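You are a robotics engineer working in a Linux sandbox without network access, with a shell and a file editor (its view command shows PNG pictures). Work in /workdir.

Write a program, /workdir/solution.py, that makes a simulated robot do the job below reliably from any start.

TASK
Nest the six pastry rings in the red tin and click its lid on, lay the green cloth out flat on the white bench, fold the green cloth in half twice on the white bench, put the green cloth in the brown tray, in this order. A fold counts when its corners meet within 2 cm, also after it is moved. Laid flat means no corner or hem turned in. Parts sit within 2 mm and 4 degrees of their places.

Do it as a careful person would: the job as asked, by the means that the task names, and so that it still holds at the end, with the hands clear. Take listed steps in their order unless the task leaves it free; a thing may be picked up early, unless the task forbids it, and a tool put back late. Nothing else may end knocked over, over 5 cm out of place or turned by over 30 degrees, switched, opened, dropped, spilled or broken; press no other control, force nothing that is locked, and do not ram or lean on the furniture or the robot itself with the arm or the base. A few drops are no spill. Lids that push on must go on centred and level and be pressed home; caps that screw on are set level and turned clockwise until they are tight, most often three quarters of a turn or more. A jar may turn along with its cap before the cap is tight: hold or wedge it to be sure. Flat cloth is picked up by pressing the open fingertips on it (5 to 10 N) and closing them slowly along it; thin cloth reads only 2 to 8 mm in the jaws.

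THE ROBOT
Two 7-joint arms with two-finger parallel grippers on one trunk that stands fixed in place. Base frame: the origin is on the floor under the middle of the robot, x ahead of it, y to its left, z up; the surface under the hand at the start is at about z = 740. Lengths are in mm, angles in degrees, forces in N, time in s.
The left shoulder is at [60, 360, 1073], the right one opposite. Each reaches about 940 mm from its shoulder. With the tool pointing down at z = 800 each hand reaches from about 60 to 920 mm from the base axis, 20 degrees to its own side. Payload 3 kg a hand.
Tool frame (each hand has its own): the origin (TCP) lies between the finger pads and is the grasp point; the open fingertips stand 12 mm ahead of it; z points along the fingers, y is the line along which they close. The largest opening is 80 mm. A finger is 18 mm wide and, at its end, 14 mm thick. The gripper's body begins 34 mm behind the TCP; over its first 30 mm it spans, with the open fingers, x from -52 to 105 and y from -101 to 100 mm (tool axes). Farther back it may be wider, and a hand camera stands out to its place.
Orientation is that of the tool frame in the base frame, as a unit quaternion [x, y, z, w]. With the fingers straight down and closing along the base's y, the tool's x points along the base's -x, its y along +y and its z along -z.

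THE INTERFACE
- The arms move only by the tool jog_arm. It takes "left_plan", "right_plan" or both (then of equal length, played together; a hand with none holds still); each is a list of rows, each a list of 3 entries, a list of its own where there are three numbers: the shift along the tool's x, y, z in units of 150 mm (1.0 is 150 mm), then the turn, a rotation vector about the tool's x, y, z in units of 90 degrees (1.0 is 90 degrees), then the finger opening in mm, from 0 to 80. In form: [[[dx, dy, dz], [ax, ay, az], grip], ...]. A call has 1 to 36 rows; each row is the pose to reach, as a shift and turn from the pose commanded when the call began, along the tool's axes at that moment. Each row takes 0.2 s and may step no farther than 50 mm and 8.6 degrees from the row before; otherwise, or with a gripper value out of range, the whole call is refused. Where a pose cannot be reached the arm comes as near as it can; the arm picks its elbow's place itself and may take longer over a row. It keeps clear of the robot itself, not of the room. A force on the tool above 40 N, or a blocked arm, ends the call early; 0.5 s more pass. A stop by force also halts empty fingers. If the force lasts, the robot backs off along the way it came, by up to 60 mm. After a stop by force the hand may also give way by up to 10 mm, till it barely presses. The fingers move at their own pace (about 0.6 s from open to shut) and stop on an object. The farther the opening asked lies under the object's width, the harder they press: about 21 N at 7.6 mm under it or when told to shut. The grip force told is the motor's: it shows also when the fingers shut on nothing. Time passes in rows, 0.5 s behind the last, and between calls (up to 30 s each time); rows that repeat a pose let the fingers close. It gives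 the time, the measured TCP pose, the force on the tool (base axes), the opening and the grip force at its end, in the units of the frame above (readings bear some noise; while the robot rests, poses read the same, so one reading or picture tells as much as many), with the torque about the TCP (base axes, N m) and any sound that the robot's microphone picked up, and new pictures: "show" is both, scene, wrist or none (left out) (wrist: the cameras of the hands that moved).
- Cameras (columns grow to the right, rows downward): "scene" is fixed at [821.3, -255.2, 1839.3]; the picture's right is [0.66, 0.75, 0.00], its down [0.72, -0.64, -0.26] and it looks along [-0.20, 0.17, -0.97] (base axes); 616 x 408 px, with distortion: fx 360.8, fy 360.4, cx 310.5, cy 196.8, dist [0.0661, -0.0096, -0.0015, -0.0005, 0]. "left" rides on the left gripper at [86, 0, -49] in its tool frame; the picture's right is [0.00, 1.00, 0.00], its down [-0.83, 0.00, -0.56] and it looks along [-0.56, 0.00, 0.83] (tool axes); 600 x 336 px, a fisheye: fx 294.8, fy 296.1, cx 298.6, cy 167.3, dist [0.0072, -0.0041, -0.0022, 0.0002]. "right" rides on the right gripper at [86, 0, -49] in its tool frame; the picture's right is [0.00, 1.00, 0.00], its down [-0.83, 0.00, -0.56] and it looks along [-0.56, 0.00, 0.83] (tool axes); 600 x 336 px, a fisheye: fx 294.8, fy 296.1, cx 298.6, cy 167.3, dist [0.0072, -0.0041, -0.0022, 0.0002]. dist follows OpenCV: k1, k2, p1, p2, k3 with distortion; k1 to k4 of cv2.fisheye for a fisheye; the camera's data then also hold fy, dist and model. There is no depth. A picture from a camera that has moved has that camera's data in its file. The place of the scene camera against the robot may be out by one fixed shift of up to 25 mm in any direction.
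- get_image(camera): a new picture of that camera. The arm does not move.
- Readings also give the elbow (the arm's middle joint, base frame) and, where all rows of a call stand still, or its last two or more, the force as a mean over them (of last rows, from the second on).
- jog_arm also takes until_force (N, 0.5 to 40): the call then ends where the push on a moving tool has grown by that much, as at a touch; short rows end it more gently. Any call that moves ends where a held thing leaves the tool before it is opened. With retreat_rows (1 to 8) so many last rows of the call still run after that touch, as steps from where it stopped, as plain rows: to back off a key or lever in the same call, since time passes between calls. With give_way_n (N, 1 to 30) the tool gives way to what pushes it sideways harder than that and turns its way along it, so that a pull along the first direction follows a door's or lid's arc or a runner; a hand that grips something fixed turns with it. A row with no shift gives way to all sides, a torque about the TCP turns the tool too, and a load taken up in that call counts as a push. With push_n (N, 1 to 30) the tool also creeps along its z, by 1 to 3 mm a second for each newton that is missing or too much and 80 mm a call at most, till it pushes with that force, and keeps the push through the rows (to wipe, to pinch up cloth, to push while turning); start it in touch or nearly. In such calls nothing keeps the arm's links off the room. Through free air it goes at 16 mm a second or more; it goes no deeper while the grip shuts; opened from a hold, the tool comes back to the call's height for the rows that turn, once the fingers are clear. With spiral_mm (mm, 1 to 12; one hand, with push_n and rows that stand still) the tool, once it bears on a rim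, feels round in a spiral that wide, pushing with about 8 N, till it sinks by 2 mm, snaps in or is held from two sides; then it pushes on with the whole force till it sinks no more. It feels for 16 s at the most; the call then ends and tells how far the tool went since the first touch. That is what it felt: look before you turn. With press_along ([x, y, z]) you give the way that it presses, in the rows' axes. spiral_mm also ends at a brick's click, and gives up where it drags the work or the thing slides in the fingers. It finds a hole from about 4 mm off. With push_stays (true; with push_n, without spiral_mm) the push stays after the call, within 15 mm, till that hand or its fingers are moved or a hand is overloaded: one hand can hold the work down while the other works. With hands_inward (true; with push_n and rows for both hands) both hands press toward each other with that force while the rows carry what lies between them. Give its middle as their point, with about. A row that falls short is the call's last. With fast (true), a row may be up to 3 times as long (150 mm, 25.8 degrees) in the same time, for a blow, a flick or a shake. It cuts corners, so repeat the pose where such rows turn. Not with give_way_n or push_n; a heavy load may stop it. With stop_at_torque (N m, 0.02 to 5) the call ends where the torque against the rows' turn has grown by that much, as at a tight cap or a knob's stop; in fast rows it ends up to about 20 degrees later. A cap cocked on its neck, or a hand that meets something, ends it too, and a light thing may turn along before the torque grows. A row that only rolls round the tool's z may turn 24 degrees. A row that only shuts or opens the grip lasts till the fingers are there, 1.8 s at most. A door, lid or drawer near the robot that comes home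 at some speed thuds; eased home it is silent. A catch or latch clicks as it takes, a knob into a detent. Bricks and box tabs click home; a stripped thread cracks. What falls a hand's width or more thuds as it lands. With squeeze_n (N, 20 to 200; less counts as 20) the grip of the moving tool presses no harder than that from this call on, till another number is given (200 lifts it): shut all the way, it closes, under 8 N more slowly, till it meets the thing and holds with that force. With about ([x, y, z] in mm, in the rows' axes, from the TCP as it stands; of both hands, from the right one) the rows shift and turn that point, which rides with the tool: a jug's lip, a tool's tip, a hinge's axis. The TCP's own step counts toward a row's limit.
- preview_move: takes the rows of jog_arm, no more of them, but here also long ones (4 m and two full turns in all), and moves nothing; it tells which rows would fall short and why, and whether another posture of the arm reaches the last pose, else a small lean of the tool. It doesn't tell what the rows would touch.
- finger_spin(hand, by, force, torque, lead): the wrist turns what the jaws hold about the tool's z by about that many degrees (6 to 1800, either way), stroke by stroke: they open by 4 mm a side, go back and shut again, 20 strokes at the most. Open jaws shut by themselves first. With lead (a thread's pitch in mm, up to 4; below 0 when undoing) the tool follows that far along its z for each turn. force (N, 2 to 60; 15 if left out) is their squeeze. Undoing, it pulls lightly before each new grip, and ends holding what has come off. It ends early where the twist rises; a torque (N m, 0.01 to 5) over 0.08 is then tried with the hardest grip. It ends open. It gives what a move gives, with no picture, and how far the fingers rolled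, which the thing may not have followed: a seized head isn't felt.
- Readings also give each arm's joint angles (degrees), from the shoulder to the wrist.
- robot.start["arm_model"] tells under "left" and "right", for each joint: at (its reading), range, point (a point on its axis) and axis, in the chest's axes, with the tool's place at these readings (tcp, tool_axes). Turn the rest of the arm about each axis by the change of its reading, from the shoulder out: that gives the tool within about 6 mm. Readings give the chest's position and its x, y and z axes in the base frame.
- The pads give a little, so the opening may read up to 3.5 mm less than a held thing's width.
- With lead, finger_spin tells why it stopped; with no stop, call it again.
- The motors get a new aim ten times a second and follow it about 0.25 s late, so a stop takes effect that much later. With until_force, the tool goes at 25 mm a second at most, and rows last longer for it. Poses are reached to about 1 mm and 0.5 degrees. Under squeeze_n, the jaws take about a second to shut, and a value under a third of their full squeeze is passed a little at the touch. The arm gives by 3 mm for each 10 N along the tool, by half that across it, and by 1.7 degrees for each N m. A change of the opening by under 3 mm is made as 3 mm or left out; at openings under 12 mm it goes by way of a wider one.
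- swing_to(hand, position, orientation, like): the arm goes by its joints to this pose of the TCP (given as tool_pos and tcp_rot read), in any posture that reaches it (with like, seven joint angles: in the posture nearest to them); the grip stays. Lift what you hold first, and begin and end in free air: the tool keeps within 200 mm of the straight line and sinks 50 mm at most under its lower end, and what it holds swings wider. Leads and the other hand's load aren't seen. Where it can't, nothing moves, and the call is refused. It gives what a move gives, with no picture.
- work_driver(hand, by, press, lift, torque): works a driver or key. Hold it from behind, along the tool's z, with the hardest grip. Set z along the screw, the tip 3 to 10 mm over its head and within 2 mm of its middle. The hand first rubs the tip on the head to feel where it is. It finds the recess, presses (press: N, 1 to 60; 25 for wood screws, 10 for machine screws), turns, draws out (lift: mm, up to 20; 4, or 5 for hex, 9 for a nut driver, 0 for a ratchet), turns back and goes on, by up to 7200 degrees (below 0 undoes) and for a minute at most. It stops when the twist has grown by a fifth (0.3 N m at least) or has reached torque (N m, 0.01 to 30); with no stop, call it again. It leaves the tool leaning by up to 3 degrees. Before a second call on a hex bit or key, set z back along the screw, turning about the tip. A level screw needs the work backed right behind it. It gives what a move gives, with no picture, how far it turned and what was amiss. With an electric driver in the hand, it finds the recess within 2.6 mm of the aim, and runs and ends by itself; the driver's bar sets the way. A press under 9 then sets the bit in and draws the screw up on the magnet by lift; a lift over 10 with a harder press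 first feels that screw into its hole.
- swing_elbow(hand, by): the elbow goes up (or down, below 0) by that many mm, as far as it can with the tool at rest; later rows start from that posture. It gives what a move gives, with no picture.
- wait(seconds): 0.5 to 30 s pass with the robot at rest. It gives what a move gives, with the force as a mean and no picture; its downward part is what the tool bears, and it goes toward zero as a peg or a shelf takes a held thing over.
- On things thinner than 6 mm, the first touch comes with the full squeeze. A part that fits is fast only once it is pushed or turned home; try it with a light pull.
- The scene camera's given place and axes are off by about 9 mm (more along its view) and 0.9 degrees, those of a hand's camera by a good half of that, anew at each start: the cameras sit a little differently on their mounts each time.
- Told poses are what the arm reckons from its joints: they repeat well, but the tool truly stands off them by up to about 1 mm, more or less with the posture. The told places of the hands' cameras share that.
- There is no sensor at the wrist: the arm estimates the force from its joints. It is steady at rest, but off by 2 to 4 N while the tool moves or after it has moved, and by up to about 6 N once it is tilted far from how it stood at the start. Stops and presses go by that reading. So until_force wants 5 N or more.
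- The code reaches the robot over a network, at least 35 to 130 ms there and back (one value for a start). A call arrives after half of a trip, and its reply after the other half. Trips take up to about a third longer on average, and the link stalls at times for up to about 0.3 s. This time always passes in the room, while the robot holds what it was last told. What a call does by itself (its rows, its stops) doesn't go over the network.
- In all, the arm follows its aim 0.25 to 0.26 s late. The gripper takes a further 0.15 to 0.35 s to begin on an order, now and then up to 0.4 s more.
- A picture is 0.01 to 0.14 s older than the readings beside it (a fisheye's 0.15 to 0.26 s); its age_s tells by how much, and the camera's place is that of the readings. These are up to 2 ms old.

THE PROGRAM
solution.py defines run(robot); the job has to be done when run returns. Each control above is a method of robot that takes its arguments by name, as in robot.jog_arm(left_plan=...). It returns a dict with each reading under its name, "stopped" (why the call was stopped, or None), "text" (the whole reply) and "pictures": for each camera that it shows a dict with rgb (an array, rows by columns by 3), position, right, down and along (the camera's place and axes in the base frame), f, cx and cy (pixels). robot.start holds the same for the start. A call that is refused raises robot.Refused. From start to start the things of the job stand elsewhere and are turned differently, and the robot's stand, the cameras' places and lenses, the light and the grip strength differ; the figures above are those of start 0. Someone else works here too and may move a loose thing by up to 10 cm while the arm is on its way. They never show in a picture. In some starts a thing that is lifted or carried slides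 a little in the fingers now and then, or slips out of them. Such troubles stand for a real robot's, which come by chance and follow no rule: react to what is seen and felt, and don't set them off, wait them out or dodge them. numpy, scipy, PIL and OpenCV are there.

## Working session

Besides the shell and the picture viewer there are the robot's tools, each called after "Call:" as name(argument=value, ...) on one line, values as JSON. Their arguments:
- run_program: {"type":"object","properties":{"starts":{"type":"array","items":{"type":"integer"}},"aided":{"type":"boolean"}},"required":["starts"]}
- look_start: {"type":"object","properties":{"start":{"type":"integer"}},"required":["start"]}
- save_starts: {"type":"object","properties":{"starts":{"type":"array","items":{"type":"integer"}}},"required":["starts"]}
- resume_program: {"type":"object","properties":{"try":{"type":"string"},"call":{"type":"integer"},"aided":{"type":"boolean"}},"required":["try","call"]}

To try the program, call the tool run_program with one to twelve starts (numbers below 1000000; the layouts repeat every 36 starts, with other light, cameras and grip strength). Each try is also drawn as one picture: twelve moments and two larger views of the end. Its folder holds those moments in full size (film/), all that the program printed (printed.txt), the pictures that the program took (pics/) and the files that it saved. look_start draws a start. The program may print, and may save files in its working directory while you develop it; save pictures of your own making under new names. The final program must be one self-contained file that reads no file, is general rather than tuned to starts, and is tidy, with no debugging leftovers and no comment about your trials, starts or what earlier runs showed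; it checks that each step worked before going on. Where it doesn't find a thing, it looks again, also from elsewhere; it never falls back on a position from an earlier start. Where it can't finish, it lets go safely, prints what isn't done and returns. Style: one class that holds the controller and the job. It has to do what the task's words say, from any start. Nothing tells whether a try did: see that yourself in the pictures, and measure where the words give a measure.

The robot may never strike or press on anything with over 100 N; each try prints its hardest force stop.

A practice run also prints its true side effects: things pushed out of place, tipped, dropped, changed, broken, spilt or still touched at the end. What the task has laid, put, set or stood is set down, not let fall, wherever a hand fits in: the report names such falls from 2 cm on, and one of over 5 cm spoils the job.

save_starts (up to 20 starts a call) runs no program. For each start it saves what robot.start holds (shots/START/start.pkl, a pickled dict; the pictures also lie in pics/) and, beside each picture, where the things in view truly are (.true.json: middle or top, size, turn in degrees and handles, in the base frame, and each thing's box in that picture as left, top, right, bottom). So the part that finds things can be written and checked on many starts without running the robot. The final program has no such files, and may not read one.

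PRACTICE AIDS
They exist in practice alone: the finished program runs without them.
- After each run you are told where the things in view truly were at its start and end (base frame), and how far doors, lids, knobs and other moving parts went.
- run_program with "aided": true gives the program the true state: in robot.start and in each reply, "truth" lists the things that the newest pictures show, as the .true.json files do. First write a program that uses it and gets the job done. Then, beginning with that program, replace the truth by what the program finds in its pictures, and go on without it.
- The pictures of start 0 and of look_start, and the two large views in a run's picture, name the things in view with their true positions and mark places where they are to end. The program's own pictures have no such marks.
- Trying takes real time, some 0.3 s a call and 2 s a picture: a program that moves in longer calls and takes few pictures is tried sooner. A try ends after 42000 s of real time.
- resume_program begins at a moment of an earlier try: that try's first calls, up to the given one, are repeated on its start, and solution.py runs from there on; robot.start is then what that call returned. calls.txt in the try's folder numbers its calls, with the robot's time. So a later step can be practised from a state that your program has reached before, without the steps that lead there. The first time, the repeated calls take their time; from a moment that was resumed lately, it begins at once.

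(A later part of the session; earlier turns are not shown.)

```bash
cd /workdir && cat src/20_cloth_vision.py
```

```text
# ---------------------------------------------------------------- the cloth in pictures

def colour_map(shots, colour, z=BENCH_Z + 2):
    """The map cells that have a colour, and those that are seen at all."""
    seen = sum(map_of(shot, shot.visible, z) for shot in shots)
    coloured = sum(map_of(shot, colour_mask(shot, colour) * shot.visible, z) for shot in shots)
    mask = (coloured > np.maximum(0.5 * seen, 0.3)).astype(np.uint8)
    mask = cv2.morphologyEx(cv2.morphologyEx(mask, cv2.MORPH_OPEN, disc(3)), cv2.MORPH_CLOSE, disc(3))
    return mask, seen > 0.5


def border(mask, least=4000.0):
    """The outline, anticlockwise in even steps, of a map's largest patch; None if that is small."""
    contours = cv2.findContours(mask, cv2.RETR_EXTERNAL, cv2.CHAIN_APPROX_NONE)[0]
    contour = max(contours, key=cv2.contourArea, default=None)
    if contour is None or cv2.contourArea(contour) * CELL ** 2 < least:
        return None
    points = to_bench(contour[:, 0])
    points = gaussian_filter1d(points, 1.2, axis=0, mode="wrap")
    if area(points) < 0:
        points = points[::-1]
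    closed = np.vstack([points, points[:1]])
    run = np.r_[0, np.cumsum(np.linalg.norm(np.diff(closed, axis=0), axis=1))]
    steps = np.arange(0, run[-1] - 1, CELL)
    points = np.c_[np.interp(steps, run, closed[:, 0]), np.interp(steps, run, closed[:, 1])]
    tangents = unit(np.roll(points, -2, axis=0) - np.roll(points, 2, axis=0))
    return points + 0.45 * CELL * tangents[:, ::-1] * [1, -1]


def cross(a, b):
    return a[..., 0] * b[..., 1] - a[..., 1] * b[..., 0]


def area(points):
    return cross(points, np.roll(points, -1, axis=0)).sum() / 2


def fit_line(points):
    """A point on the line through these points, and its direction from the first to the last."""
    middle = points.mean(axis=0)
    along = np.linalg.svd(points - middle)[2][0]
    return middle, along * np.sign((points[-1] - points[0]) @ along)


def meet(first, second):
    """Where two lines cross."""
    return first[0] + first[1] * cross(second[0] - first[0], second[1]) / cross(first[1], second[1])


def find_corners(points):
    """The jutting corners of an outline."""
    ahead, behind = (unit(np.roll(points, -step, axis=0) - points) for step in (14, -14))
    angles = np.degrees(np.arctan2(cross(ahead, behind), (ahead * behind).sum(axis=1))) % 360
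    corners = []
    for index in np.flatnonzero((angles < 135) & (angles == minimum_filter1d(angles, 29, mode="wrap"))):
        sides = [np.take(points, index + way * np.arange(3, 22), axis=0, mode="wrap") for way in (1, -1)]
        lines = [fit_line(side) for side in sides]
        angle = np.degrees(np.arccos(np.clip(lines[0][1] @ lines[1][1], -1, 1)))
        peak = meet(*lines) if 25 < angle < 150 else points[index]
        blunt = float(np.linalg.norm(peak - points[index]))
        rough = max(np.abs(cross(side - line[0], line[1])).max() for side, line in zip(sides, lines))
        corners.append(SimpleNamespace(
            tip=peak if blunt < 5 else points[index], angle=angle, blunt=blunt,
            inward=unit(ahead[index] + behind[index]), flaw=blunt + rough + abs(angle - 90) / 4))
    return corners


def nearest(points, places):
    """The points of an outline that are nearest to some places."""
    return points[np.linalg.norm(points - np.asarray(places)[..., None, :], axis=-1).argmin(axis=-1)]


def depth_in(points, xy):
    """How far a place lies inside an outline; below 0, outside."""
    return cv2.pointPolygonTest(points.astype(np.float32), (float(xy[0]), float(xy[1])), True)


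def fit_rectangle(points, snap=24.0):
    """The four straight sides that fit an outline; its corners go anticlockwise, a long side first.

    Where the outline has a sharp corner close by, that is taken.
    """
    box = cv2.boxPoints(cv2.minAreaRect(points.astype(np.float32))).astype(float)
    box = box if area(box) > 0 else box[::-1]
    box = np.roll(box, -int(np.linalg.norm(box[1] - box[0]) < np.linalg.norm(box[2] - box[1])), axis=0)
    lines = [fit_line(nearest(points, np.linspace(a, b, 40)[3:-3])) for a, b in zip(box, np.roll(box, -1, axis=0))]
    corners = box
    if all(cross(lines[i - 1][1], lines[i][1]) > 0.8 for i in range(4)):
        corners = np.array([meet(lines[i - 1], lines[i]) for i in range(4)])
    sharp = [corner for corner in find_corners(points) if abs(corner.angle - 90) < 20 and corner.blunt < 7]
    matches = [[corner.tip for corner in sharp if np.linalg.norm(corner.tip - xy) < snap] for xy in corners]
    corners = np.array([tips[0] if tips else xy for tips, xy in zip(matches, corners)])
    sides = np.roll(corners, -1, axis=0) - corners
    return SimpleNamespace(
        corners=corners, middle=corners.mean(axis=0), axis=wrap(heading(sides[0] - sides[2]), 180),
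        lengths=np.linalg.norm(sides[::2], axis=1), breadths=np.linalg.norm(sides[1::2], axis=1),
        rough=max(abs(depth_in(corners, xy)) for xy in points[::3]),
        blunt=np.linalg.norm(nearest(points, corners) - corners, axis=1).max())


def measures(rectangle, length, breadth, margin):
    """Whether an outline is a rectangle whose sides are this long, within a margin."""
    errors = np.r_[rectangle.lengths - length, rectangle.breadths - breadth]
    return max(*np.abs(errors), rectangle.rough, rectangle.blunt) < margin


def lies_flat(points):
    """Whether an outline is that of the whole cloth, with no corner or hem turned in."""
    rectangle = fit_rectangle(points)
    return area(points) > 0.945 * LENGTH * BREADTH and measures(rectangle, LENGTH, BREADTH, 21) and rectangle.blunt < 11


def lies_folded(points, folds):
    """Whether an outline is that of the cloth folded in half once or twice."""
    length, breadth = (BREADTH + 5, LENGTH / 2 - 12) if folds == 1 else (LENGTH / 2 - 9, BREADTH / 2 - 4)
    return measures(fit_rectangle(points, snap=0), length, breadth, 21)


def ahead(pair, distance, z):
    """A pair shifted forward, square to its line, and set at a height."""
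    x, y = np.array(pair[:2]) + distance * direction(pair.line - 90)
    return pair._replace(x=x, y=y, z=z)


def splay(span):
    """The tilt that keeps the wrists apart when the hands are this close."""
    return float(np.clip((span - 260) / 5, -12, 0))


def inward(line, hand, toe=45.0):
    """The way into the cloth from the corner that a hand holds, if the cloth lies ahead of this line."""
    return direction(line - 90 - SIDE[hand] * toe)


def side_corners(points, line, side):
    """The corners of a rectangle's rear (1) or front (-1) side, which runs along about this line."""
    corners = fit_rectangle(points).corners
    return {hand: corners[np.argmin(corners @ inward(line, hand, 90 - 45 * side))] for hand in HANDS}


def far_right_corner(points):
    """The corner at which the twice folded cloth is closed, and the heading of its far side."""
    tips = side_corners(points, 90.0, -1)
    return tips[RIGHT], heading(tips[LEFT] - tips[RIGHT])


def closed_corner(line):
    """From the middle of the twice folded cloth, which lies along this line, to where it is held."""
    return (BREADTH / 4 - SCOOP_PIN[0] + 5) * direction(line - 90) - (LENGTH / 4 - SCOOP_PIN[1]) * direction(line)


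def corner_at(points, xy, way):
    """The corner of an outline near a place that leads about this way into it, or else its blunt end there."""
    corners = [corner for corner in find_corners(points)
               if corner.angle < 112 and corner.inward @ way > 0.6 and np.linalg.norm(corner.tip - xy) < 45]
    if corners:
        return min(corners, key=lambda corner: np.linalg.norm(corner.tip - xy))
    depth = next((depth for depth in range(-20, 200, 2) if depth_in(points, xy + depth * way) > 0), 200)
    return SimpleNamespace(tip=xy + (depth - 6) * way, inward=way, flaw=15 + abs(depth) / 2)


def edge_between(points, corners):
    """An edge of the cloth with a corner for each hand; its way is -1 if the cloth lies ahead of its line, else 1."""
    left, right = sorted(corners, key=lambda corner: -corner.tip[1])
    return SimpleNamespace(
        corners={LEFT: left, RIGHT: right}, flaw=left.flaw + right.flaw,
        length=np.linalg.norm(left.tip - right.tip), line=heading(left.tip - right.tip),
        way=np.sign(cross(left.tip - right.tip, points.mean(axis=0) - right.tip)))


def long_edges(points):
    """The long edges of a cloth that lies nearly open."""
    box = fit_rectangle(points, snap=0).corners
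    ways = unit(unit(np.roll(box, 1, axis=0) - box) + unit(np.roll(box, -1, axis=0) - box))
    corners = [corner_at(points, xy, way) for xy, way in zip(box, ways)]
    return [edge_between(points, corners[:2]), edge_between(points, corners[2:])]


def turned_corners(points, least):
    """Of a cloth that lies open otherwise, the corners of which at least this much is turned in or up."""
    rectangle = fit_rectangle(points)
    if area(points) < 0.86 * LENGTH * BREADTH or rectangle.lengths.min() < LENGTH - 45:
        return []
    return [SimpleNamespace(tip=tip, way=unit(tip - fold), size=np.linalg.norm(tip - fold))
            for tip, fold in zip(rectangle.corners, nearest(points, rectangle.corners))
            if np.linalg.norm(tip - fold) > least and depth_in(points, tip) < 0]


def crossing_edges(points):
    """The long edges of a cloth that lies folded along its diagonal.

    Each runs from one of two peaks, past the notch between them, to the farther end of the fold.
    """
    hull = cv2.convexHull(points.astype(np.float32))[:, 0].astype(float)
    ends = np.array(max(combinations(hull, 2), key=lambda pair: np.linalg.norm(pair[1] - pair[0])))
    along = unit(ends[1] - ends[0])
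    runs, heights = (points - ends.mean(axis=0)) @ along, np.abs(cross(along, points - ends[0]))
    depths = np.array([depth_in(hull, xy) for xy in points]) * (heights > 110) * (np.abs(runs) < 110)
    notch, edges = np.argmax(depths), []
    for end, side in ((ends[0], 1), (ends[1], -1)):
        tall = heights * (side * (runs - runs[notch]) >= 0 if depths[notch] > 8 else 1)
        peak = points[tall > tall.max() - 4].mean(axis=0)
        inner = points[np.linalg.norm(points - end, axis=1) < 60].mean(axis=0)
        edge = edge_between(points, [corner_at(points, peak, unit(unit(ends - peak).sum(axis=0))),
                                     corner_at(points, end, unit(inner - end))])
        edge.notch, edge.onward = points[notch], unit(unit(end - points[notch]) + unit(points[notch] - peak))
        if tall.max() > 150 and edge.length > 380:
            edges.append(edge)
    return edges


def seam_contrast(shot, start, along):
    """How dark a line a picture shows on the cloth, from near a place on in about this direction."""
    steps, offsets = np.arange(0, 90, 2.0), np.arange(-22, 22.1, 1.0)
    contrasts = []
    for angle in np.arange(-12, 12.1, 1.5) + heading(along):
        xy = start + steps[:, None, None] * direction(angle) + offsets[:, None] * across(direction(angle))
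        pixels = project(shot, np.dstack([xy, np.full(xy.shape[:2], BENCH_Z + 4)]))
        light = np.log(sample(shot.grey, pixels) + 1)
        cloth = sample(colour_mask(shot, "cloth") * shot.visible, pixels) > 0.9
        darkness = (light[:, :-8] + light[:, 8:]) / 2 - light[:, 4:-4]
        contrasts.append((darkness * cloth[:, :-8] * cloth[:, 8:]).mean(axis=0).max())
    return max(contrasts)


def around(xy, radius):
    """The map cells near a place."""
    return cv2.circle(np.zeros(MAP_SHAPE, np.uint8), tuple(int(v) for v in to_cells(xy)), int(radius / CELL), 1, -1)


def has_moved(shot, points):
    """Whether a picture shows cloth well outside an earlier outline."""
    mask = colour_map([shot], "cloth")[0] & colour_map([shot], "cloth", BENCH_Z + 24)[0]
    outside = cv2.fillPoly(around(shot.pose, 260), [to_cells(points).astype(np.int32)], 0)
    return cv2.morphologyEx(mask & outside, cv2.MORPH_OPEN, disc(7)).sum() * CELL ** 2 > 1200


# ---------------------------------------------------------------- corners of the cloth from close by

def corner_near(shot, xy, way, reach, z=BENCH_Z + 5, extent=64.0):
    """The corner near a place that leads about this way into the cloth, as a picture shows it on the level z.

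    It comes with a fine grid of places to this extent along its hems, and with the cloth and the light on that grid.
    """
    points = border(colour_map([shot], "cloth", z)[0] & around(xy, reach + 90), 1500)
    tips = [corner.tip for corner in ([] if points is None else find_corners(points))
            if corner.inward @ way > 0.85 and np.linalg.norm(corner.tip - xy) < reach]
    steps, hems = np.arange(-44, extent, 0.5), [direction(heading(way) + turn) for turn in (-45, 45)]
    places = nearest(np.array(tips or [xy]), xy) + steps[:, None, None] * hems[0] + steps[:, None] * hems[1]
    pixels = project(shot, np.dstack([places, np.full(places.shape[:2], z)]))
    cloth = (sample(colour_mask(shot, "cloth") * shot.visible, pixels) > 0.5).astype(np.uint8)
    cloth = cv2.morphologyEx(cloth, cv2.MORPH_OPEN, disc(3))
    if not tips or not cloth.any():
        raise Failed("a corner of the cloth is not where it should be")
    return SimpleNamespace(eye=shot.eye, z=z, way=way, tip=apex(places[cloth > 0], way),
                           places=places, cloth=cloth, light=np.log(sample(shot.grey, pixels) + 2))


def apex(points, way):
    """The tip of a wedge, a little blunter than a corner and open this way, that just holds some points."""
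    normals = np.array([direction(heading(way) + turn) for turn in (-32, 32)]).T
    return (points @ normals).min(axis=-2) @ np.linalg.inv(normals)


def as_seen(corner, tips):
    """Where points in space appear on the level on which a corner is seen."""
    return corner.eye[:2] + (tips - corner.eye)[..., :2] * (corner.z - corner.eye[2]) / (tips - corner.eye)[..., 2:]


def drift(corner, tips):
    """How far a stack of tips has slid along the bench, to judge by a corner's outline."""
    return np.r_[corner.tip - apex(as_seen(corner, tips), corner.way), 0.0]


def hem_strength(light, cloth):
    """How clearly a hem runs on down the rows from each cell of a corner's grid; above 1, one does."""
    inner = cv2.erode(cloth, disc(7)).astype(np.float32)
    detail = (light - blurred(light * inner, 4) / (blurred(inner, 4) + 1e-6)) * inner
    slopes = np.gradient(blurred(detail, 1), axis=1), np.gradient(blurred(cloth.astype(np.float32), 2), axis=1)
    seam = rim = 0
    for lean in np.tan(np.radians(np.arange(-25, 26, 5))):
        halves = np.zeros((2, 61, 61), np.float32)
        for half, run in zip(halves, (np.arange(1, 15), np.arange(15, 30))):
            half[30 + run, 30 + np.round(run * lean).astype(int)] = 1 / len(run)
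        shades, edges = ([cv2.filter2D(slope, -1, half) for half in halves] for slope in slopes)
        seam = np.maximum(seam, np.maximum(np.minimum(*shades), -np.maximum(*shades)))
        rim = np.maximum(rim, np.minimum(*edges))
    strength = np.maximum(seam / (4 * np.median(seam[cloth > 0]) + 0.004), rim / 0.11)
    return cv2.dilate(strength.astype(np.float32), disc(7))


def visible_tips(corner):
    """The places at a corner from which two hems run on."""
    excess = np.minimum(hem_strength(corner.light, corner.cloth), hem_strength(corner.light.T, corner.cloth.T).T) - 1
    count, labels = cv2.connectedComponents((excess > 0).astype(np.uint8))
    return np.array([np.average(corner.places[labels == i], axis=0, weights=excess[labels == i])
                     for i in range(1, count)] or [corner.tip])


def likely_stacks(corners, expected):
    """Stacks of tips, lowest first, that agree with several views of a corner and, where hidden, with what is expected.

    The stack as a whole, its upper half and each tip may be off, and the tips may stand up.
    """
    random, count, layers = np.random.default_rng(0), 150000, np.arange(len(expected))[:, None]

    def scatter(*shape):
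        return random.standard_t(4, (count, *shape))

    upper, top = layers >= len(layers) // 2, layers == len(layers) - 1
    stacks = np.dstack([expected[:, :2] + 2.5 * scatter(1, 2) + 6 * upper * scatter(1, 2) + 2 * scatter(len(layers), 2),
                        BENCH_Z + np.cumsum(1 + (1.5 + 5 * top) * np.abs(scatter(len(layers), 1)), axis=1)])
    weights = np.ones(count)
    for corner in corners:
        seen = as_seen(corner, stacks)
        misses = np.linalg.norm(seen[:, :, None] - visible_tips(corner), axis=-1)
        errors = np.c_[(apex(seen, corner.way) - corner.tip) / 2.5, misses.min(axis=1) / 4, misses[:, -1].min(axis=1) / 4]
        weights /= (1 + errors ** 2).prod(axis=1)
    return stacks[random.choice(count, 400, p=weights / weights.sum())]


def stacked(base, taken, onward, aside, creeps):
    """The stack of tips that results when one is turned over this way and set on another, or a little aside."""
    upper = (taken - taken.mean(axis=0))[::-1, :2]
    upper += base.mean(axis=0)[:2] + aside - 2 * np.outer(upper @ onward, onward)
    return np.c_[np.vstack([base[:, :2], upper]) + np.outer(creeps, onward), np.full(len(creeps), BENCH_Z + 5)]


def breadth_of(stacks):
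    """How far apart the farthest two tips of each stack are."""
    return np.linalg.norm(stacks[..., None, :] - stacks[..., None, :, :], axis=-1).max(axis=(-1, -2))


# ---------------------------------------------------------------- the bench and the tray in pictures

def bench_edge(shots, start, outward):
    """Where the bench ends, going from a place on it in a direction."""
    steps = np.arange(0, 560, CELL)
    xy = start + steps[:, None, None] * outward + np.arange(-150, 151, 10)[:, None] * across(outward)
    strength = np.zeros(len(steps) - 6)
    for shot in shots:
        pixels = project(shot, np.dstack([xy, np.full(xy.shape[:2], BENCH_Z)]))
        grey, chroma, seen = (sample(image, pixels) for image in (shot.grey, shot.chroma, shot.visible))
        change = (np.abs(grey[6:] - grey[:-6]) + np.abs(chroma[6:] - chroma[:-6])) / (grey[:-6] + 10)
        strength = np.maximum(strength, np.median(change * (seen[6:] * seen[:-6] > 0.9), axis=1))
    return start + steps[np.argmax(strength > min(0.7 * strength.max(), 0.3))] * outward


def detect_tray(shot):
    """The rectangle of the tray's rim, or None."""
    mask = colour_map([shot], "brown", TRAY_RIM_Z)[0]
    _, labels, stats, _ = cv2.connectedComponentsWithStats(cv2.morphologyEx(mask, cv2.MORPH_CLOSE, disc(7)))
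    for index in 1 + np.argsort(-stats[1:, cv2.CC_STAT_AREA])[:4]:
        points = border((labels == index).astype(np.uint8))
        if points is not None:
            rectangle = fit_rectangle(points, snap=0)
            if np.abs([rectangle.lengths - TRAY[0], rectangle.breadths - TRAY[1]]).max() < 22:
                rectangle.axis = 45 + wrap(rectangle.axis - 45, 180)
                return rectangle
    return None
```

```bash
cd /workdir && cat src/60_cloth.py src/80_job.py src/90_run.py
```

```text
    # ------------------------------------------------------------ seeing the cloth

    def cloth_outline(self, shots, z=BENCH_Z + 2):
        """The cloth's outline in some pictures, and the points at which their view cuts it off."""
        mask, seen = colour_map(shots, "cloth", z)
        mask[:, int(to_cells([0, self.left_edge - 15])[0]):] = 0
        points = border(mask)
        if points is None:
            return None, []
        clear = cv2.erode(seen.astype(np.uint8), disc(9)).astype(np.float32)
        return points, points[sample(clear, to_cells(points)) < 0.5]

    def see_cloth(self, height=450.0, z=BENCH_Z + 2):
        """The whole outline of the cloth as it lies, with the hands off it."""
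        spots = [self.cloth] + [self.work + [dx, dy] for dy in (0, -350, 300) for dx in (-100, 150)]
        for xy in spots:
            shots = []
            for _ in range(4):
                hand = RIGHT if xy[1] < 130 else LEFT
                self.park(OTHER[hand])
                self.grip[hand] = 80.0
                shots.append(self.look_from(hand, self.view_pose(hand, xy, height)))
                points, cut = self.cloth_outline(shots, z)
                if points is None:
                    break
                self.cloth = points.mean(axis=0)
                if not len(cut) or len(shots) == 4:
                    return points
                xy = (self.cloth + nearest(cut, cut.mean(axis=0))) / 2
        raise Failed("the cloth is not found")

    def is_free(self, xy):
        """Whether fingers can press here: on the bench, clear of the tin and of the tray's rim."""
        return (10 < xy[0] - self.near_edge < DEEPEST + 20 and abs(depth_in(self.tray.corners, xy)) > 28
                and np.linalg.norm(xy - self.places["tin"][:2]) > 90)

    # ------------------------------------------------------------ handling the cloth

    def pinch_pose(self, hand, xy, yaw, best_tilt=0.0):
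        """A pose within reach that has both fingertips on the bench, either side of a line along the yaw."""
        middle = self.bearing(hand, xy) - SIDE[hand] * 45
        yaw = middle + wrap(yaw - middle)
        return max((pose_at(xy, PRESS_Z, yaw, tilt) for tilt in (best_tilt, 0, 8, -8, 16, -15, 24)),
                   key=lambda pose: min(self.slack(hand, pose), self.slack(hand, raised(pose, 840)), 10))

    def corner_pose(self, hand, corner, depth=CORNER_DEPTH):
        return self.pinch_pose(hand, corner.tip + depth * corner.inward, heading(corner.inward))

    def can_pinch(self, hand, corner):
        pose = self.corner_pose(hand, corner)
        return self.is_free(pose[:2]) and self.slack(hand, pose) > 3

    def pair_poses(self, pair):
        poses = {}
        for hand, toe in ((LEFT, pair.left_toe), (RIGHT, pair.right_toe)):
            xy = np.array(pair[:2]) + SIDE[hand] * pair.span / 2 * direction(pair.line)
            pose = pose_at(xy, pair.z, pair.line - 90 - SIDE[hand] * toe, splay(pair.span))
            poses[hand] = turned(pose, direction(pair.line), pair.pitch)
        return poses

    def lean_pair(self, poses):
        """These poses within reach; the right hand leans away from a left one that leans toward it."""
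        left = self.lean(LEFT, poses[LEFT])
        toward = np.degrees(np.arcsin(tool_axes(left)[:2, 2] @ unit((poses[LEFT] - poses[RIGHT])[:2])))
        return {LEFT: left, RIGHT: self.lean(RIGHT, poses[RIGHT], toward if toward > 12 and left[2] > 1000 else 0)}

    def as_held(self, like):
        """A pair like this one, but placed where the hands are."""
        left, right = self.pose(LEFT)[:3], self.pose(RIGHT)[:3]
        return Pair(*(left + right) / 2, 90 + wrap(heading(left - right) - 90), np.linalg.norm((left - right)[:2]), *like[5:])

    def rub(self, openings, pins=None, rock=0.0):
        """Presses the fingertips on the cloth and takes them slowly along it to these openings.

        Given a level direction for each hand, the finger on that side stays where it is and pins
        the cloth, and the hand rocks on it by an angle, which raises the other finger.
        """
        def plan(hand):
            here, now, way = self.pose(hand), min(self.gap(hand), 80), pins[hand] if pins else np.zeros(2)
            side = np.sign(way @ tool_axes(here)[:2, 1])

            def pin(pose, gap):
                return pose[:3] + tool_axes(pose) @ [0, side * (max(gap, 0 if openings[hand] else 4) + FINGER) / 2, TIP]

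            shares = np.r_[0, 0, 0, np.linspace(0, 1, count), 1, 1]
            gaps = now + shares * (openings[hand] - now)
            poses = [turned(here, across(way), rock * share) for share in shares]
            poses = [shifted(pose, pin(here, now) - pin(pose, gap)) for pose, gap in zip(poses, np.r_[now, gaps])]
            gaps[:4] = self.grip[hand]
            return [row[:2] + [float(gap)] for row, gap in zip(self.rows(hand, poses), gaps)]

        count = 2 + int(max(abs(self.gap(hand) - openings[hand]) for hand in openings) / (4 if pins else 9))
        for push in ({"push_n": 10.0 if pins else 7.5}, {}, {}):    # fingers that jam go on without the push
            self.jog({hand: plan(hand) for hand in openings}, **push)
            if not self.state["stopped"]:
                break
            self.grip.update({hand: min(self.gap(hand), 80) for hand in openings})
            rock = 0.0
        self.grip.update(openings)

    def touch_down(self, poses):
        """From above these poses, sets the open fingertips on the cloth."""
        def descend(height, **options):
            return self.move({hand: [raised(pose, PRESS_Z + height)] for hand, pose in poses.items()}, **options)

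        if not descend(34, speed=150, dwell=2):
            raise Failed("the hands did not get to the cloth")
        if descend(12, until_force=8):
            descend(-4, speed=10, until_force=5)

    def pinch(self, poses, pins=None):
        self.touch_down(poses)
        bare = [hand for hand in poses if self.pose(hand)[2] < PRESS_Z + 0.9]
        if bare and len(poses) == 1:        # both fingers stand beside the cloth, and would jam on the bench
            self.go(bare[0], raised(self.pose(bare[0]), PRESS_Z + 1.5), dwell=1)
            self.fingers(bare, *np.linspace(self.grip[bare[0]], 0, 7), 0, 0)
        else:
            self.rub(dict.fromkeys(poses, 0.0), pins)
        missed = [hand for hand in poses if not LEAST_GAP < self.gap(hand) < 25]
        if missed:
            self.move({hand: [shifted(self.pose(hand), 6 * UP)] for hand in missed}, speed=40)
            self.fingers(missed, 20, 40, 40)
            self.lift_hands(missed)
            raise Failed("a pinch missed the cloth")

    def pinch_corner(self, hand, corner, grips=CORNER_GRIPS, clear=840.0):
        """Pinches a corner, if need be farther in and wider; gives how far from its tip."""
        for depth, opening in grips:
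            pose = self.corner_pose(hand, corner, depth)
            self.grip[hand] = opening
            self.travel(hand, raised(pose, clear), z=clear)
            with suppress(Failed):
                self.pinch({hand: pose})
                return depth
        raise Failed("a pinch missed the cloth")

    def hover(self, poses, points, opening):
        """Takes both hands above these poses, checks that the cloth still has this outline, and gives their pictures."""
        for hand in sorted(HANDS, key=lambda hand: SIDE[hand] * self.pose(hand)[1]):
            self.grip[hand] = opening
            self.travel(hand, self.lean(hand, raised(shifted(poses[hand], [0, SIDE[hand] * 50]), 880)))
        self.move({hand: [raised(pose, 840)] for hand, pose in poses.items()}, dwell=2)
        shots = {hand: self.shoot(hand) for hand in HANDS}
        if any(has_moved(shot, points) for shot in shots.values()):
            raise Failed("the cloth has been moved")
        return shots

    def lift_hands(self, hands, by=70.0):
        self.move({hand: [self.lean(hand, shifted(self.pose(hand), by * UP))] for hand in hands}, speed=120)

    def holding(self):
        """The hands that hold cloth."""
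        return [hand for hand in HANDS if self.grip[hand] < 5 and self.gap(hand) > LEAST_GAP]

    def check_hold(self, hands, arrived=True):
        if set(hands) - set(self.holding()):
            raise Failed("the cloth slipped")
        if not arrived:
            raise Failed("the hands were held up")

    def move_pair(self, *pairs, **options):
        """Takes both hands through some pairs of poses; tells whether they got there."""
        stations = [self.as_held(pairs[0])]
        for pair in pairs:
            count = 1 + int(abs(pair.line - stations[-1].line) / 12)
            stations += [Pair(*row) for row in np.linspace(stations[-1], pair, count + 1)[1:]]
        poses = [self.lean_pair(self.pair_poses(station)) for station in stations[1:]]
        return self.move({hand: [pose[hand] for pose in poses] for hand in HANDS}, **options)

    def carry_cloth(self, *pairs, stops=False, **options):
        self.check_hold(HANDS, self.move_pair(*pairs, **options) or stops)

    def stretch(self, pair):
        """Goes to a pair's place and takes the hands apart, to its span or until the cloth is taut; gives the span."""
        self.carry_cloth(pair._replace(span=min(self.as_held(pair).span, pair.span - 20) - 15), dwell=2)
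        self.carry_cloth(pair, speed=14, until_force=5, stops=True)
        return self.as_held(pair).span - (15 if self.state["stopped"] else 0)

    def lay(self, end, way, hang):
        """Lays down what hangs this far from both hands, which go forward (1) or back (-1) to the end."""
        def before(distance, height):
            return ahead(end, -way * distance, BENCH_Z + height)

        self.carry_cloth(before(hang + RUN_UP, hang + 45), speed=180, dwell=4, stops=True)
        self.carry_cloth(before(hang + RUN_UP - 30, hang + RUN_UP / 4 - 13), before(hang - 55, hang - 42),
                         before(30, 45), before(0, TIP + 10), speed=120, dwell=1)
        self.cloth = np.array(before(hang / 2, 0)[:2])

    def iron(self, poses, way, pitch=1.5):
        """Unrolls a flap: at each pose one finger pins the cloth while the other, a little raised, strokes this way."""
        poses = {hand: turned(pose, across(way), -pitch) for hand, pose in poses.items()}
        self.grip.update(dict.fromkeys(poses, 0.0))
        self.move({hand: [raised(pose, PRESS_Z + 48)] for hand, pose in poses.items()}, speed=150, dwell=2)
        self.touch_down(poses)
        self.rub(dict.fromkeys(poses, 80.0), dict.fromkeys(poses, -way))
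        self.lift_hands(poses, 40)

    def smooth_corners(self):
        """Lets go of two corners and strokes them outward."""
        poses = {hand: shifted(self.pinch_pose(hand, self.pose(hand)[:2], self.pose(hand)[3]), UP) for hand in HANDS}
        self.move({hand: [shifted(pose, 6 * UP), pose] for hand, pose in poses.items()}, speed=20)
        self.fingers(HANDS, 16, 32, 48, 48)
        self.move({hand: [shifted(pose, -14 * direction(pose[3]))] for hand, pose in poses.items()}, speed=30)
        self.lift_hands(HANDS)

    def put_down(self):
        """Lowers whatever cloth the hands hold onto the work place, and frees them."""
        hands = self.holding()
        if any(self.pose(hand)[2] > 830 for hand in hands):
            if len(hands) == 1:
                self.fingers([OTHER[hands[0]]], 40)
                self.park(OTHER[hands[0]])
            poses = {hand: self.pose(hand) for hand in hands}
            shift = self.work - np.mean([pose[:2] for pose in poses.values()], axis=0)
            top = max(900, *(pose[2] for pose in poses.values()))
            self.move({hand: [self.lean(hand, pose_at(pose[:2] + by, z, pose[3]))
                              for by, z in ((0, top), (shift, top), (shift, 790))] for hand, pose in poses.items()})
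            self.cloth = self.work
        self.fingers(HANDS, 20, 40, 40)
        low = [hand for hand in HANDS if self.pose(hand)[2] < SAFE_Z]
        if low:
            self.lift_hands(low, 90)

    # ------------------------------------------------------------ spreading the cloth

    def trail(self, hand, length):
        """Hangs the cloth from a hand and lays its lower end out on the bench; gives where that should be."""
        side, middle = SIDE[hand], np.array([min(self.work[0], 580), np.clip(self.work[1] + 40, -35, 35)])

        def at(offset, height):
            return self.lean(hand, pose_at(middle + [0, side * offset], BENCH_Z + height, -side * 80))

        here = self.pose(hand)
        self.check_hold([hand], self.go(hand, self.lean(hand, raised(here, max(here[2], 860))),
                                        at(-150, length + 20), dwell=4))
        self.check_hold([hand], self.go(hand, at(20, length - 130), at(0.93 * length - 150, 0.31 * length)))
        return middle - [0, side * 70]

    def take_tail(self, hand):
        """The other hand trails the cloth; this one pinches its free end, which is a corner."""
        length, away = DIAGONAL, np.array([0.0, SIDE[hand]])
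        for _ in range(3):
            self.park(hand)
            expected = self.trail(OTHER[hand], length)
            self.grip[hand] = 80.0
            points = self.cloth_outline([self.look_from(hand, self.view_pose(hand, expected, 330))])[0]
            short = 300 if points is None else expected @ away - (points @ away).max()
            if short < 150:
                break
            length -= 0.7 * short
        else:
            raise Failed("the end of the cloth is not found")
        tip = points[np.argmax(points @ away)]
        ends = [corner for corner in find_corners(points) if (tip - corner.tip) @ away < 25
                and corner.inward @ away < -0.3] or [SimpleNamespace(tip=tip, inward=-away, flaw=0)]
        self.pinch_corner(hand, min(ends, key=lambda corner: corner.flaw - corner.tip @ away / 2))

    def take_anywhere(self, points, attempt):
        """Pinches the cloth at what looks most like a corner, on later attempts elsewhere."""
        middle = points.mean(axis=0)
        spots = sorted(find_corners(points), key=lambda corner: 4 * corner.flaw - np.linalg.norm(corner.tip - middle))[:3]
        spots += [SimpleNamespace(tip=xy - [CORNER_DEPTH, 0], inward=direction(0))
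                  for xy in (middle, *(points[::40] + middle) / 2) if depth_in(points, xy) > 20]
        options = [(hand, spot) for spot in spots for hand in [RIGHT if spot.tip[1] < 40 else LEFT]
                   if self.can_pinch(hand, spot)]
        if not options:
            raise Failed("the cloth is out of reach")
        hand, spot = options[attempt % len(options)]
        self.park(OTHER[hand])
        self.pinch_corner(hand, spot, clear=860)

    def hand_over(self, hand):
        """Both hands hold the cloth; the other one lets go, close by this one."""
        other, here = OTHER[hand], self.pose(hand)
        beside = pose_at(here[:2] - [0, SIDE[hand] * 300], here[2] + 90, self.pose(other)[3])
        self.go(other, self.lean(other, beside))
        self.fingers([other], 20, 40, 40)
        self.lift_hands([other])

    def lay_by_diagonal(self, at_corner):
        """From the hold of one hand, finds two opposite corners and lays the cloth down folded between them."""
        end = Pair(min(self.work[0] - 150, self.near_edge + DEEPEST - 400), self.work[1] + 40, 0.0, 90.0, DIAGONAL - 37)
        for turn in range(int(at_corner), 5):
            hand = OTHER[self.holding()[0]]
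            self.take_tail(hand)
            if turn:
                span = self.stretch(ahead(end, 190, BENCH_Z + 380))
                if span > LENGTH - 10 * turn:
                    self.lay(end._replace(span=span), -1, 305)
                    return self.smooth_corners()
            self.hand_over(hand)
            self.check_hold([hand])
        raise Failed("the cloth is tangled")

    def landing(self, edge, over):
        """How the cloth is laid by a long edge: where the hands end, which way they go, and how much hangs from them."""
        toe, way, hang = 90 + 45 * edge.way, -edge.way if over else edge.way, BREADTH - 42
        x = self.work[0] + way * (BREADTH / 2 - (55 if over else INSET))
        x = min(x, self.near_edge + DEEPEST - (hang + RUN_UP if way < 0 else 30))
        y = max(self.work[1], min(75, self.places["tin"][1] - LENGTH / 2 - 145))
        line = np.interp(self.work[0] - self.near_edge, (190, 220), (91, 88))
        return Pair(x, y, 0.0, line, LENGTH - 58, toe, toe), way, hang

    def can_take(self, edge):
        """Whether both hands can pinch an edge, and then lay the cloth by it."""
        end, way, hang = self.landing(edge, False)
        first = self.pair_poses(ahead(end, -way * (hang + RUN_UP - 30), BENCH_Z + hang))
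        return abs(wrap(edge.line - end.line, 180)) < 58 and all(
            self.can_pinch(hand, edge.corners[hand]) and self.slack(hand, self.lean(hand, first[hand])) > 0
            for hand in HANDS)

    def upper_edge(self, points):
        """Of a cloth folded along its diagonal, the long edge whose hem is seen to run on over the other layer."""
        edges = crossing_edges(points)
        if not edges:
            return None
        spot = edges[0].notch + 30 * np.mean([edge.onward for edge in edges], axis=0)
        hand = RIGHT if spot[1] < 60 else LEFT
        self.park(OTHER[hand])
        shots = [self.look_from(hand, self.view_pose(hand, spot, 170, yaw)) for yaw in (0, -SIDE[hand] * 165)]
        seams = [sum(seam_contrast(shot, edge.notch + 10 * edge.onward, edge.onward) for shot in shots)
                 for edge in edges]
        edge = edges[np.argmax(seams)]
        return edge if (len(edges) > 1 or seams[0] > 0.06) and self.can_take(edge) else None

    def choose_edge(self, points, lays):
        """The long edge to take next, or None, and whether to turn the cloth over by it.

        Corners straighten while they hang free, so the edges are taken by turns.  A corner that
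        lands turned in and stays so lies under the cloth, and can be opened once that is turned
        over.  A hem that was turned in at both holds stays so, and calls for a fresh start.
        """
        share = area(points) / (LENGTH * BREADTH)
        if share < 0.64:
            return (self.upper_edge(points) if share > 0.38 and len(lays) < 2 else None), False
        if len(lays) > 6 or sum(lay.span < LENGTH - 72 for lay in lays[-2:]) == 2:
            return None, False
        edges = [edge for edge in long_edges(points) if self.can_take(edge)]
        if not lays:
            return min(edges, default=None, key=lambda edge: edge.flaw), False
        over = not lays[-1].over and any(lays[-1].way * (corner.tip - points.mean(axis=0))[0] < 0
                                         for corner in turned_corners(points, 11))
        return max(edges, default=None, key=lambda edge: (edge.way == lays[-1].way) == over), over

    def lay_by_edge(self, edge, points, over):
        """Hangs the cloth from the corners of an edge and lays it out, the same side up or turned over."""
        self.hover({hand: self.corner_pose(hand, edge.corners[hand]) for hand in HANDS}, points, CORNER_OPENING)
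        for hand in sorted(HANDS, key=lambda hand: edge.corners[hand].flaw):
            self.pinch_corner(hand, edge.corners[hand])
        self.lift_hands(HANDS, 90)
        end, way, hang = self.landing(edge, over)
        middle = ahead(end, -way * (hang / 2 + 50), BENCH_Z + hang + 80)
        self.carry_cloth(self.as_held(middle)._replace(x=self.work[0], y=self.work[1], z=BENCH_Z + 280, line=edge.line))
        span = self.stretch(middle)
        self.lay(end._replace(span=span), way, hang)
        if over:
            self.fingers(HANDS, 15, 30, 40, 40)
            self.lift_hands(HANDS)
        else:
            self.smooth_corners()
        return SimpleNamespace(way=way, over=over, span=span)

    def open_corner(self, corner):
        """Irons a corner outward, which opens it if it lies turned in on top."""
        hand = RIGHT if corner.tip[1] < self.cloth[1] else LEFT
        self.park(OTHER[hand])
        for inside in (2 * corner.size + 30, max(2 * corner.size - 12, 42))[int(corner.size < 12):]:
            xy = corner.tip - inside * corner.way
            pose = max((self.pinch_pose(hand, xy, heading(corner.way) + turn) for turn in (90, -90)), key=lambda pose: (
                min(self.slack(hand, shifted(pose, 40 * corner.way)), 10), -abs(pose[3] - self.pose(hand)[3])))
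            if self.slack(hand, shifted(pose, 40 * corner.way)) > 0 and self.is_free(xy + 40 * corner.way):
                self.travel(hand, raised(pose, PRESS_Z + 48), z=PRESS_Z + 48)
                self.iron({hand: pose}, corner.way)

    def spread(self, afresh):
        """Works on the cloth, if afresh in any case, until it lies flat along the bench; gives its outline."""
        lays, ironed, mishaps = [], False, 0
        while self.state["clock"] < PATIENCE:
            try:
                at_corner = len(self.holding()) == 1
                if not at_corner:
                    points = self.see_cloth()
                    if turned_corners(points, 6) and not ironed:
                        ironed = True
                        for corner in turned_corners(points, 6):
                            self.open_corner(corner)
                        continue
                    if (lays or not afresh) and lies_flat(points) and self.plan_fold(points, 0):
                        return points
                    edge, over = self.choose_edge(points, lays) if mishaps % 4 < 3 else (None, False)
                    if edge is not None:
                        lays, ironed = lays + [self.lay_by_edge(edge, points, over)], False
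                        continue
                    self.take_anywhere(points, mishaps)
                lays, ironed = [], False
                self.lay_by_diagonal(at_corner)
                mishaps = 0
            except Failed:
                mishaps += 1
                if len(self.holding()) != 1 or mishaps % 3 == 0:
                    self.put_down()
        raise Failed("the cloth does not come to lie flat")

    # ------------------------------------------------------------ the job

    def let_go(self):
        """Sets down whatever the hands hold."""
        for hand in HANDS:
            self.put_aside(hand)
        if self.work is not None:
            self.put_down()

    def do(self):
        """Does the job, puts the tray and the tin back, and prints what is not done."""
        steps = (("nesting the rings and closing the tin", self.fill_tin),
                 ("making room for the cloth", self.make_room),
                 ("folding the cloth and putting it in the tray", self.cloth_to_tray),
                 ("putting the tray back", lambda: self.slide_tray(*self.tray_home)),
                 ("putting the tin back", lambda: self.slide_tin(self.tin_home)))
        for name, step in steps:
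            try:
                step()
            except Failed as failure:
                print(f"Not done: {name}, because {failure}.")
                with suppress(Failed):
                    self.let_go()
                if self.tray_home is None:
                    print("Not done: folding the cloth and putting it in the tray.")
                    break
        for hand in HANDS:
            with suppress(Failed):
                self.park(hand)


def run(robot):
    Job(robot).do()
```

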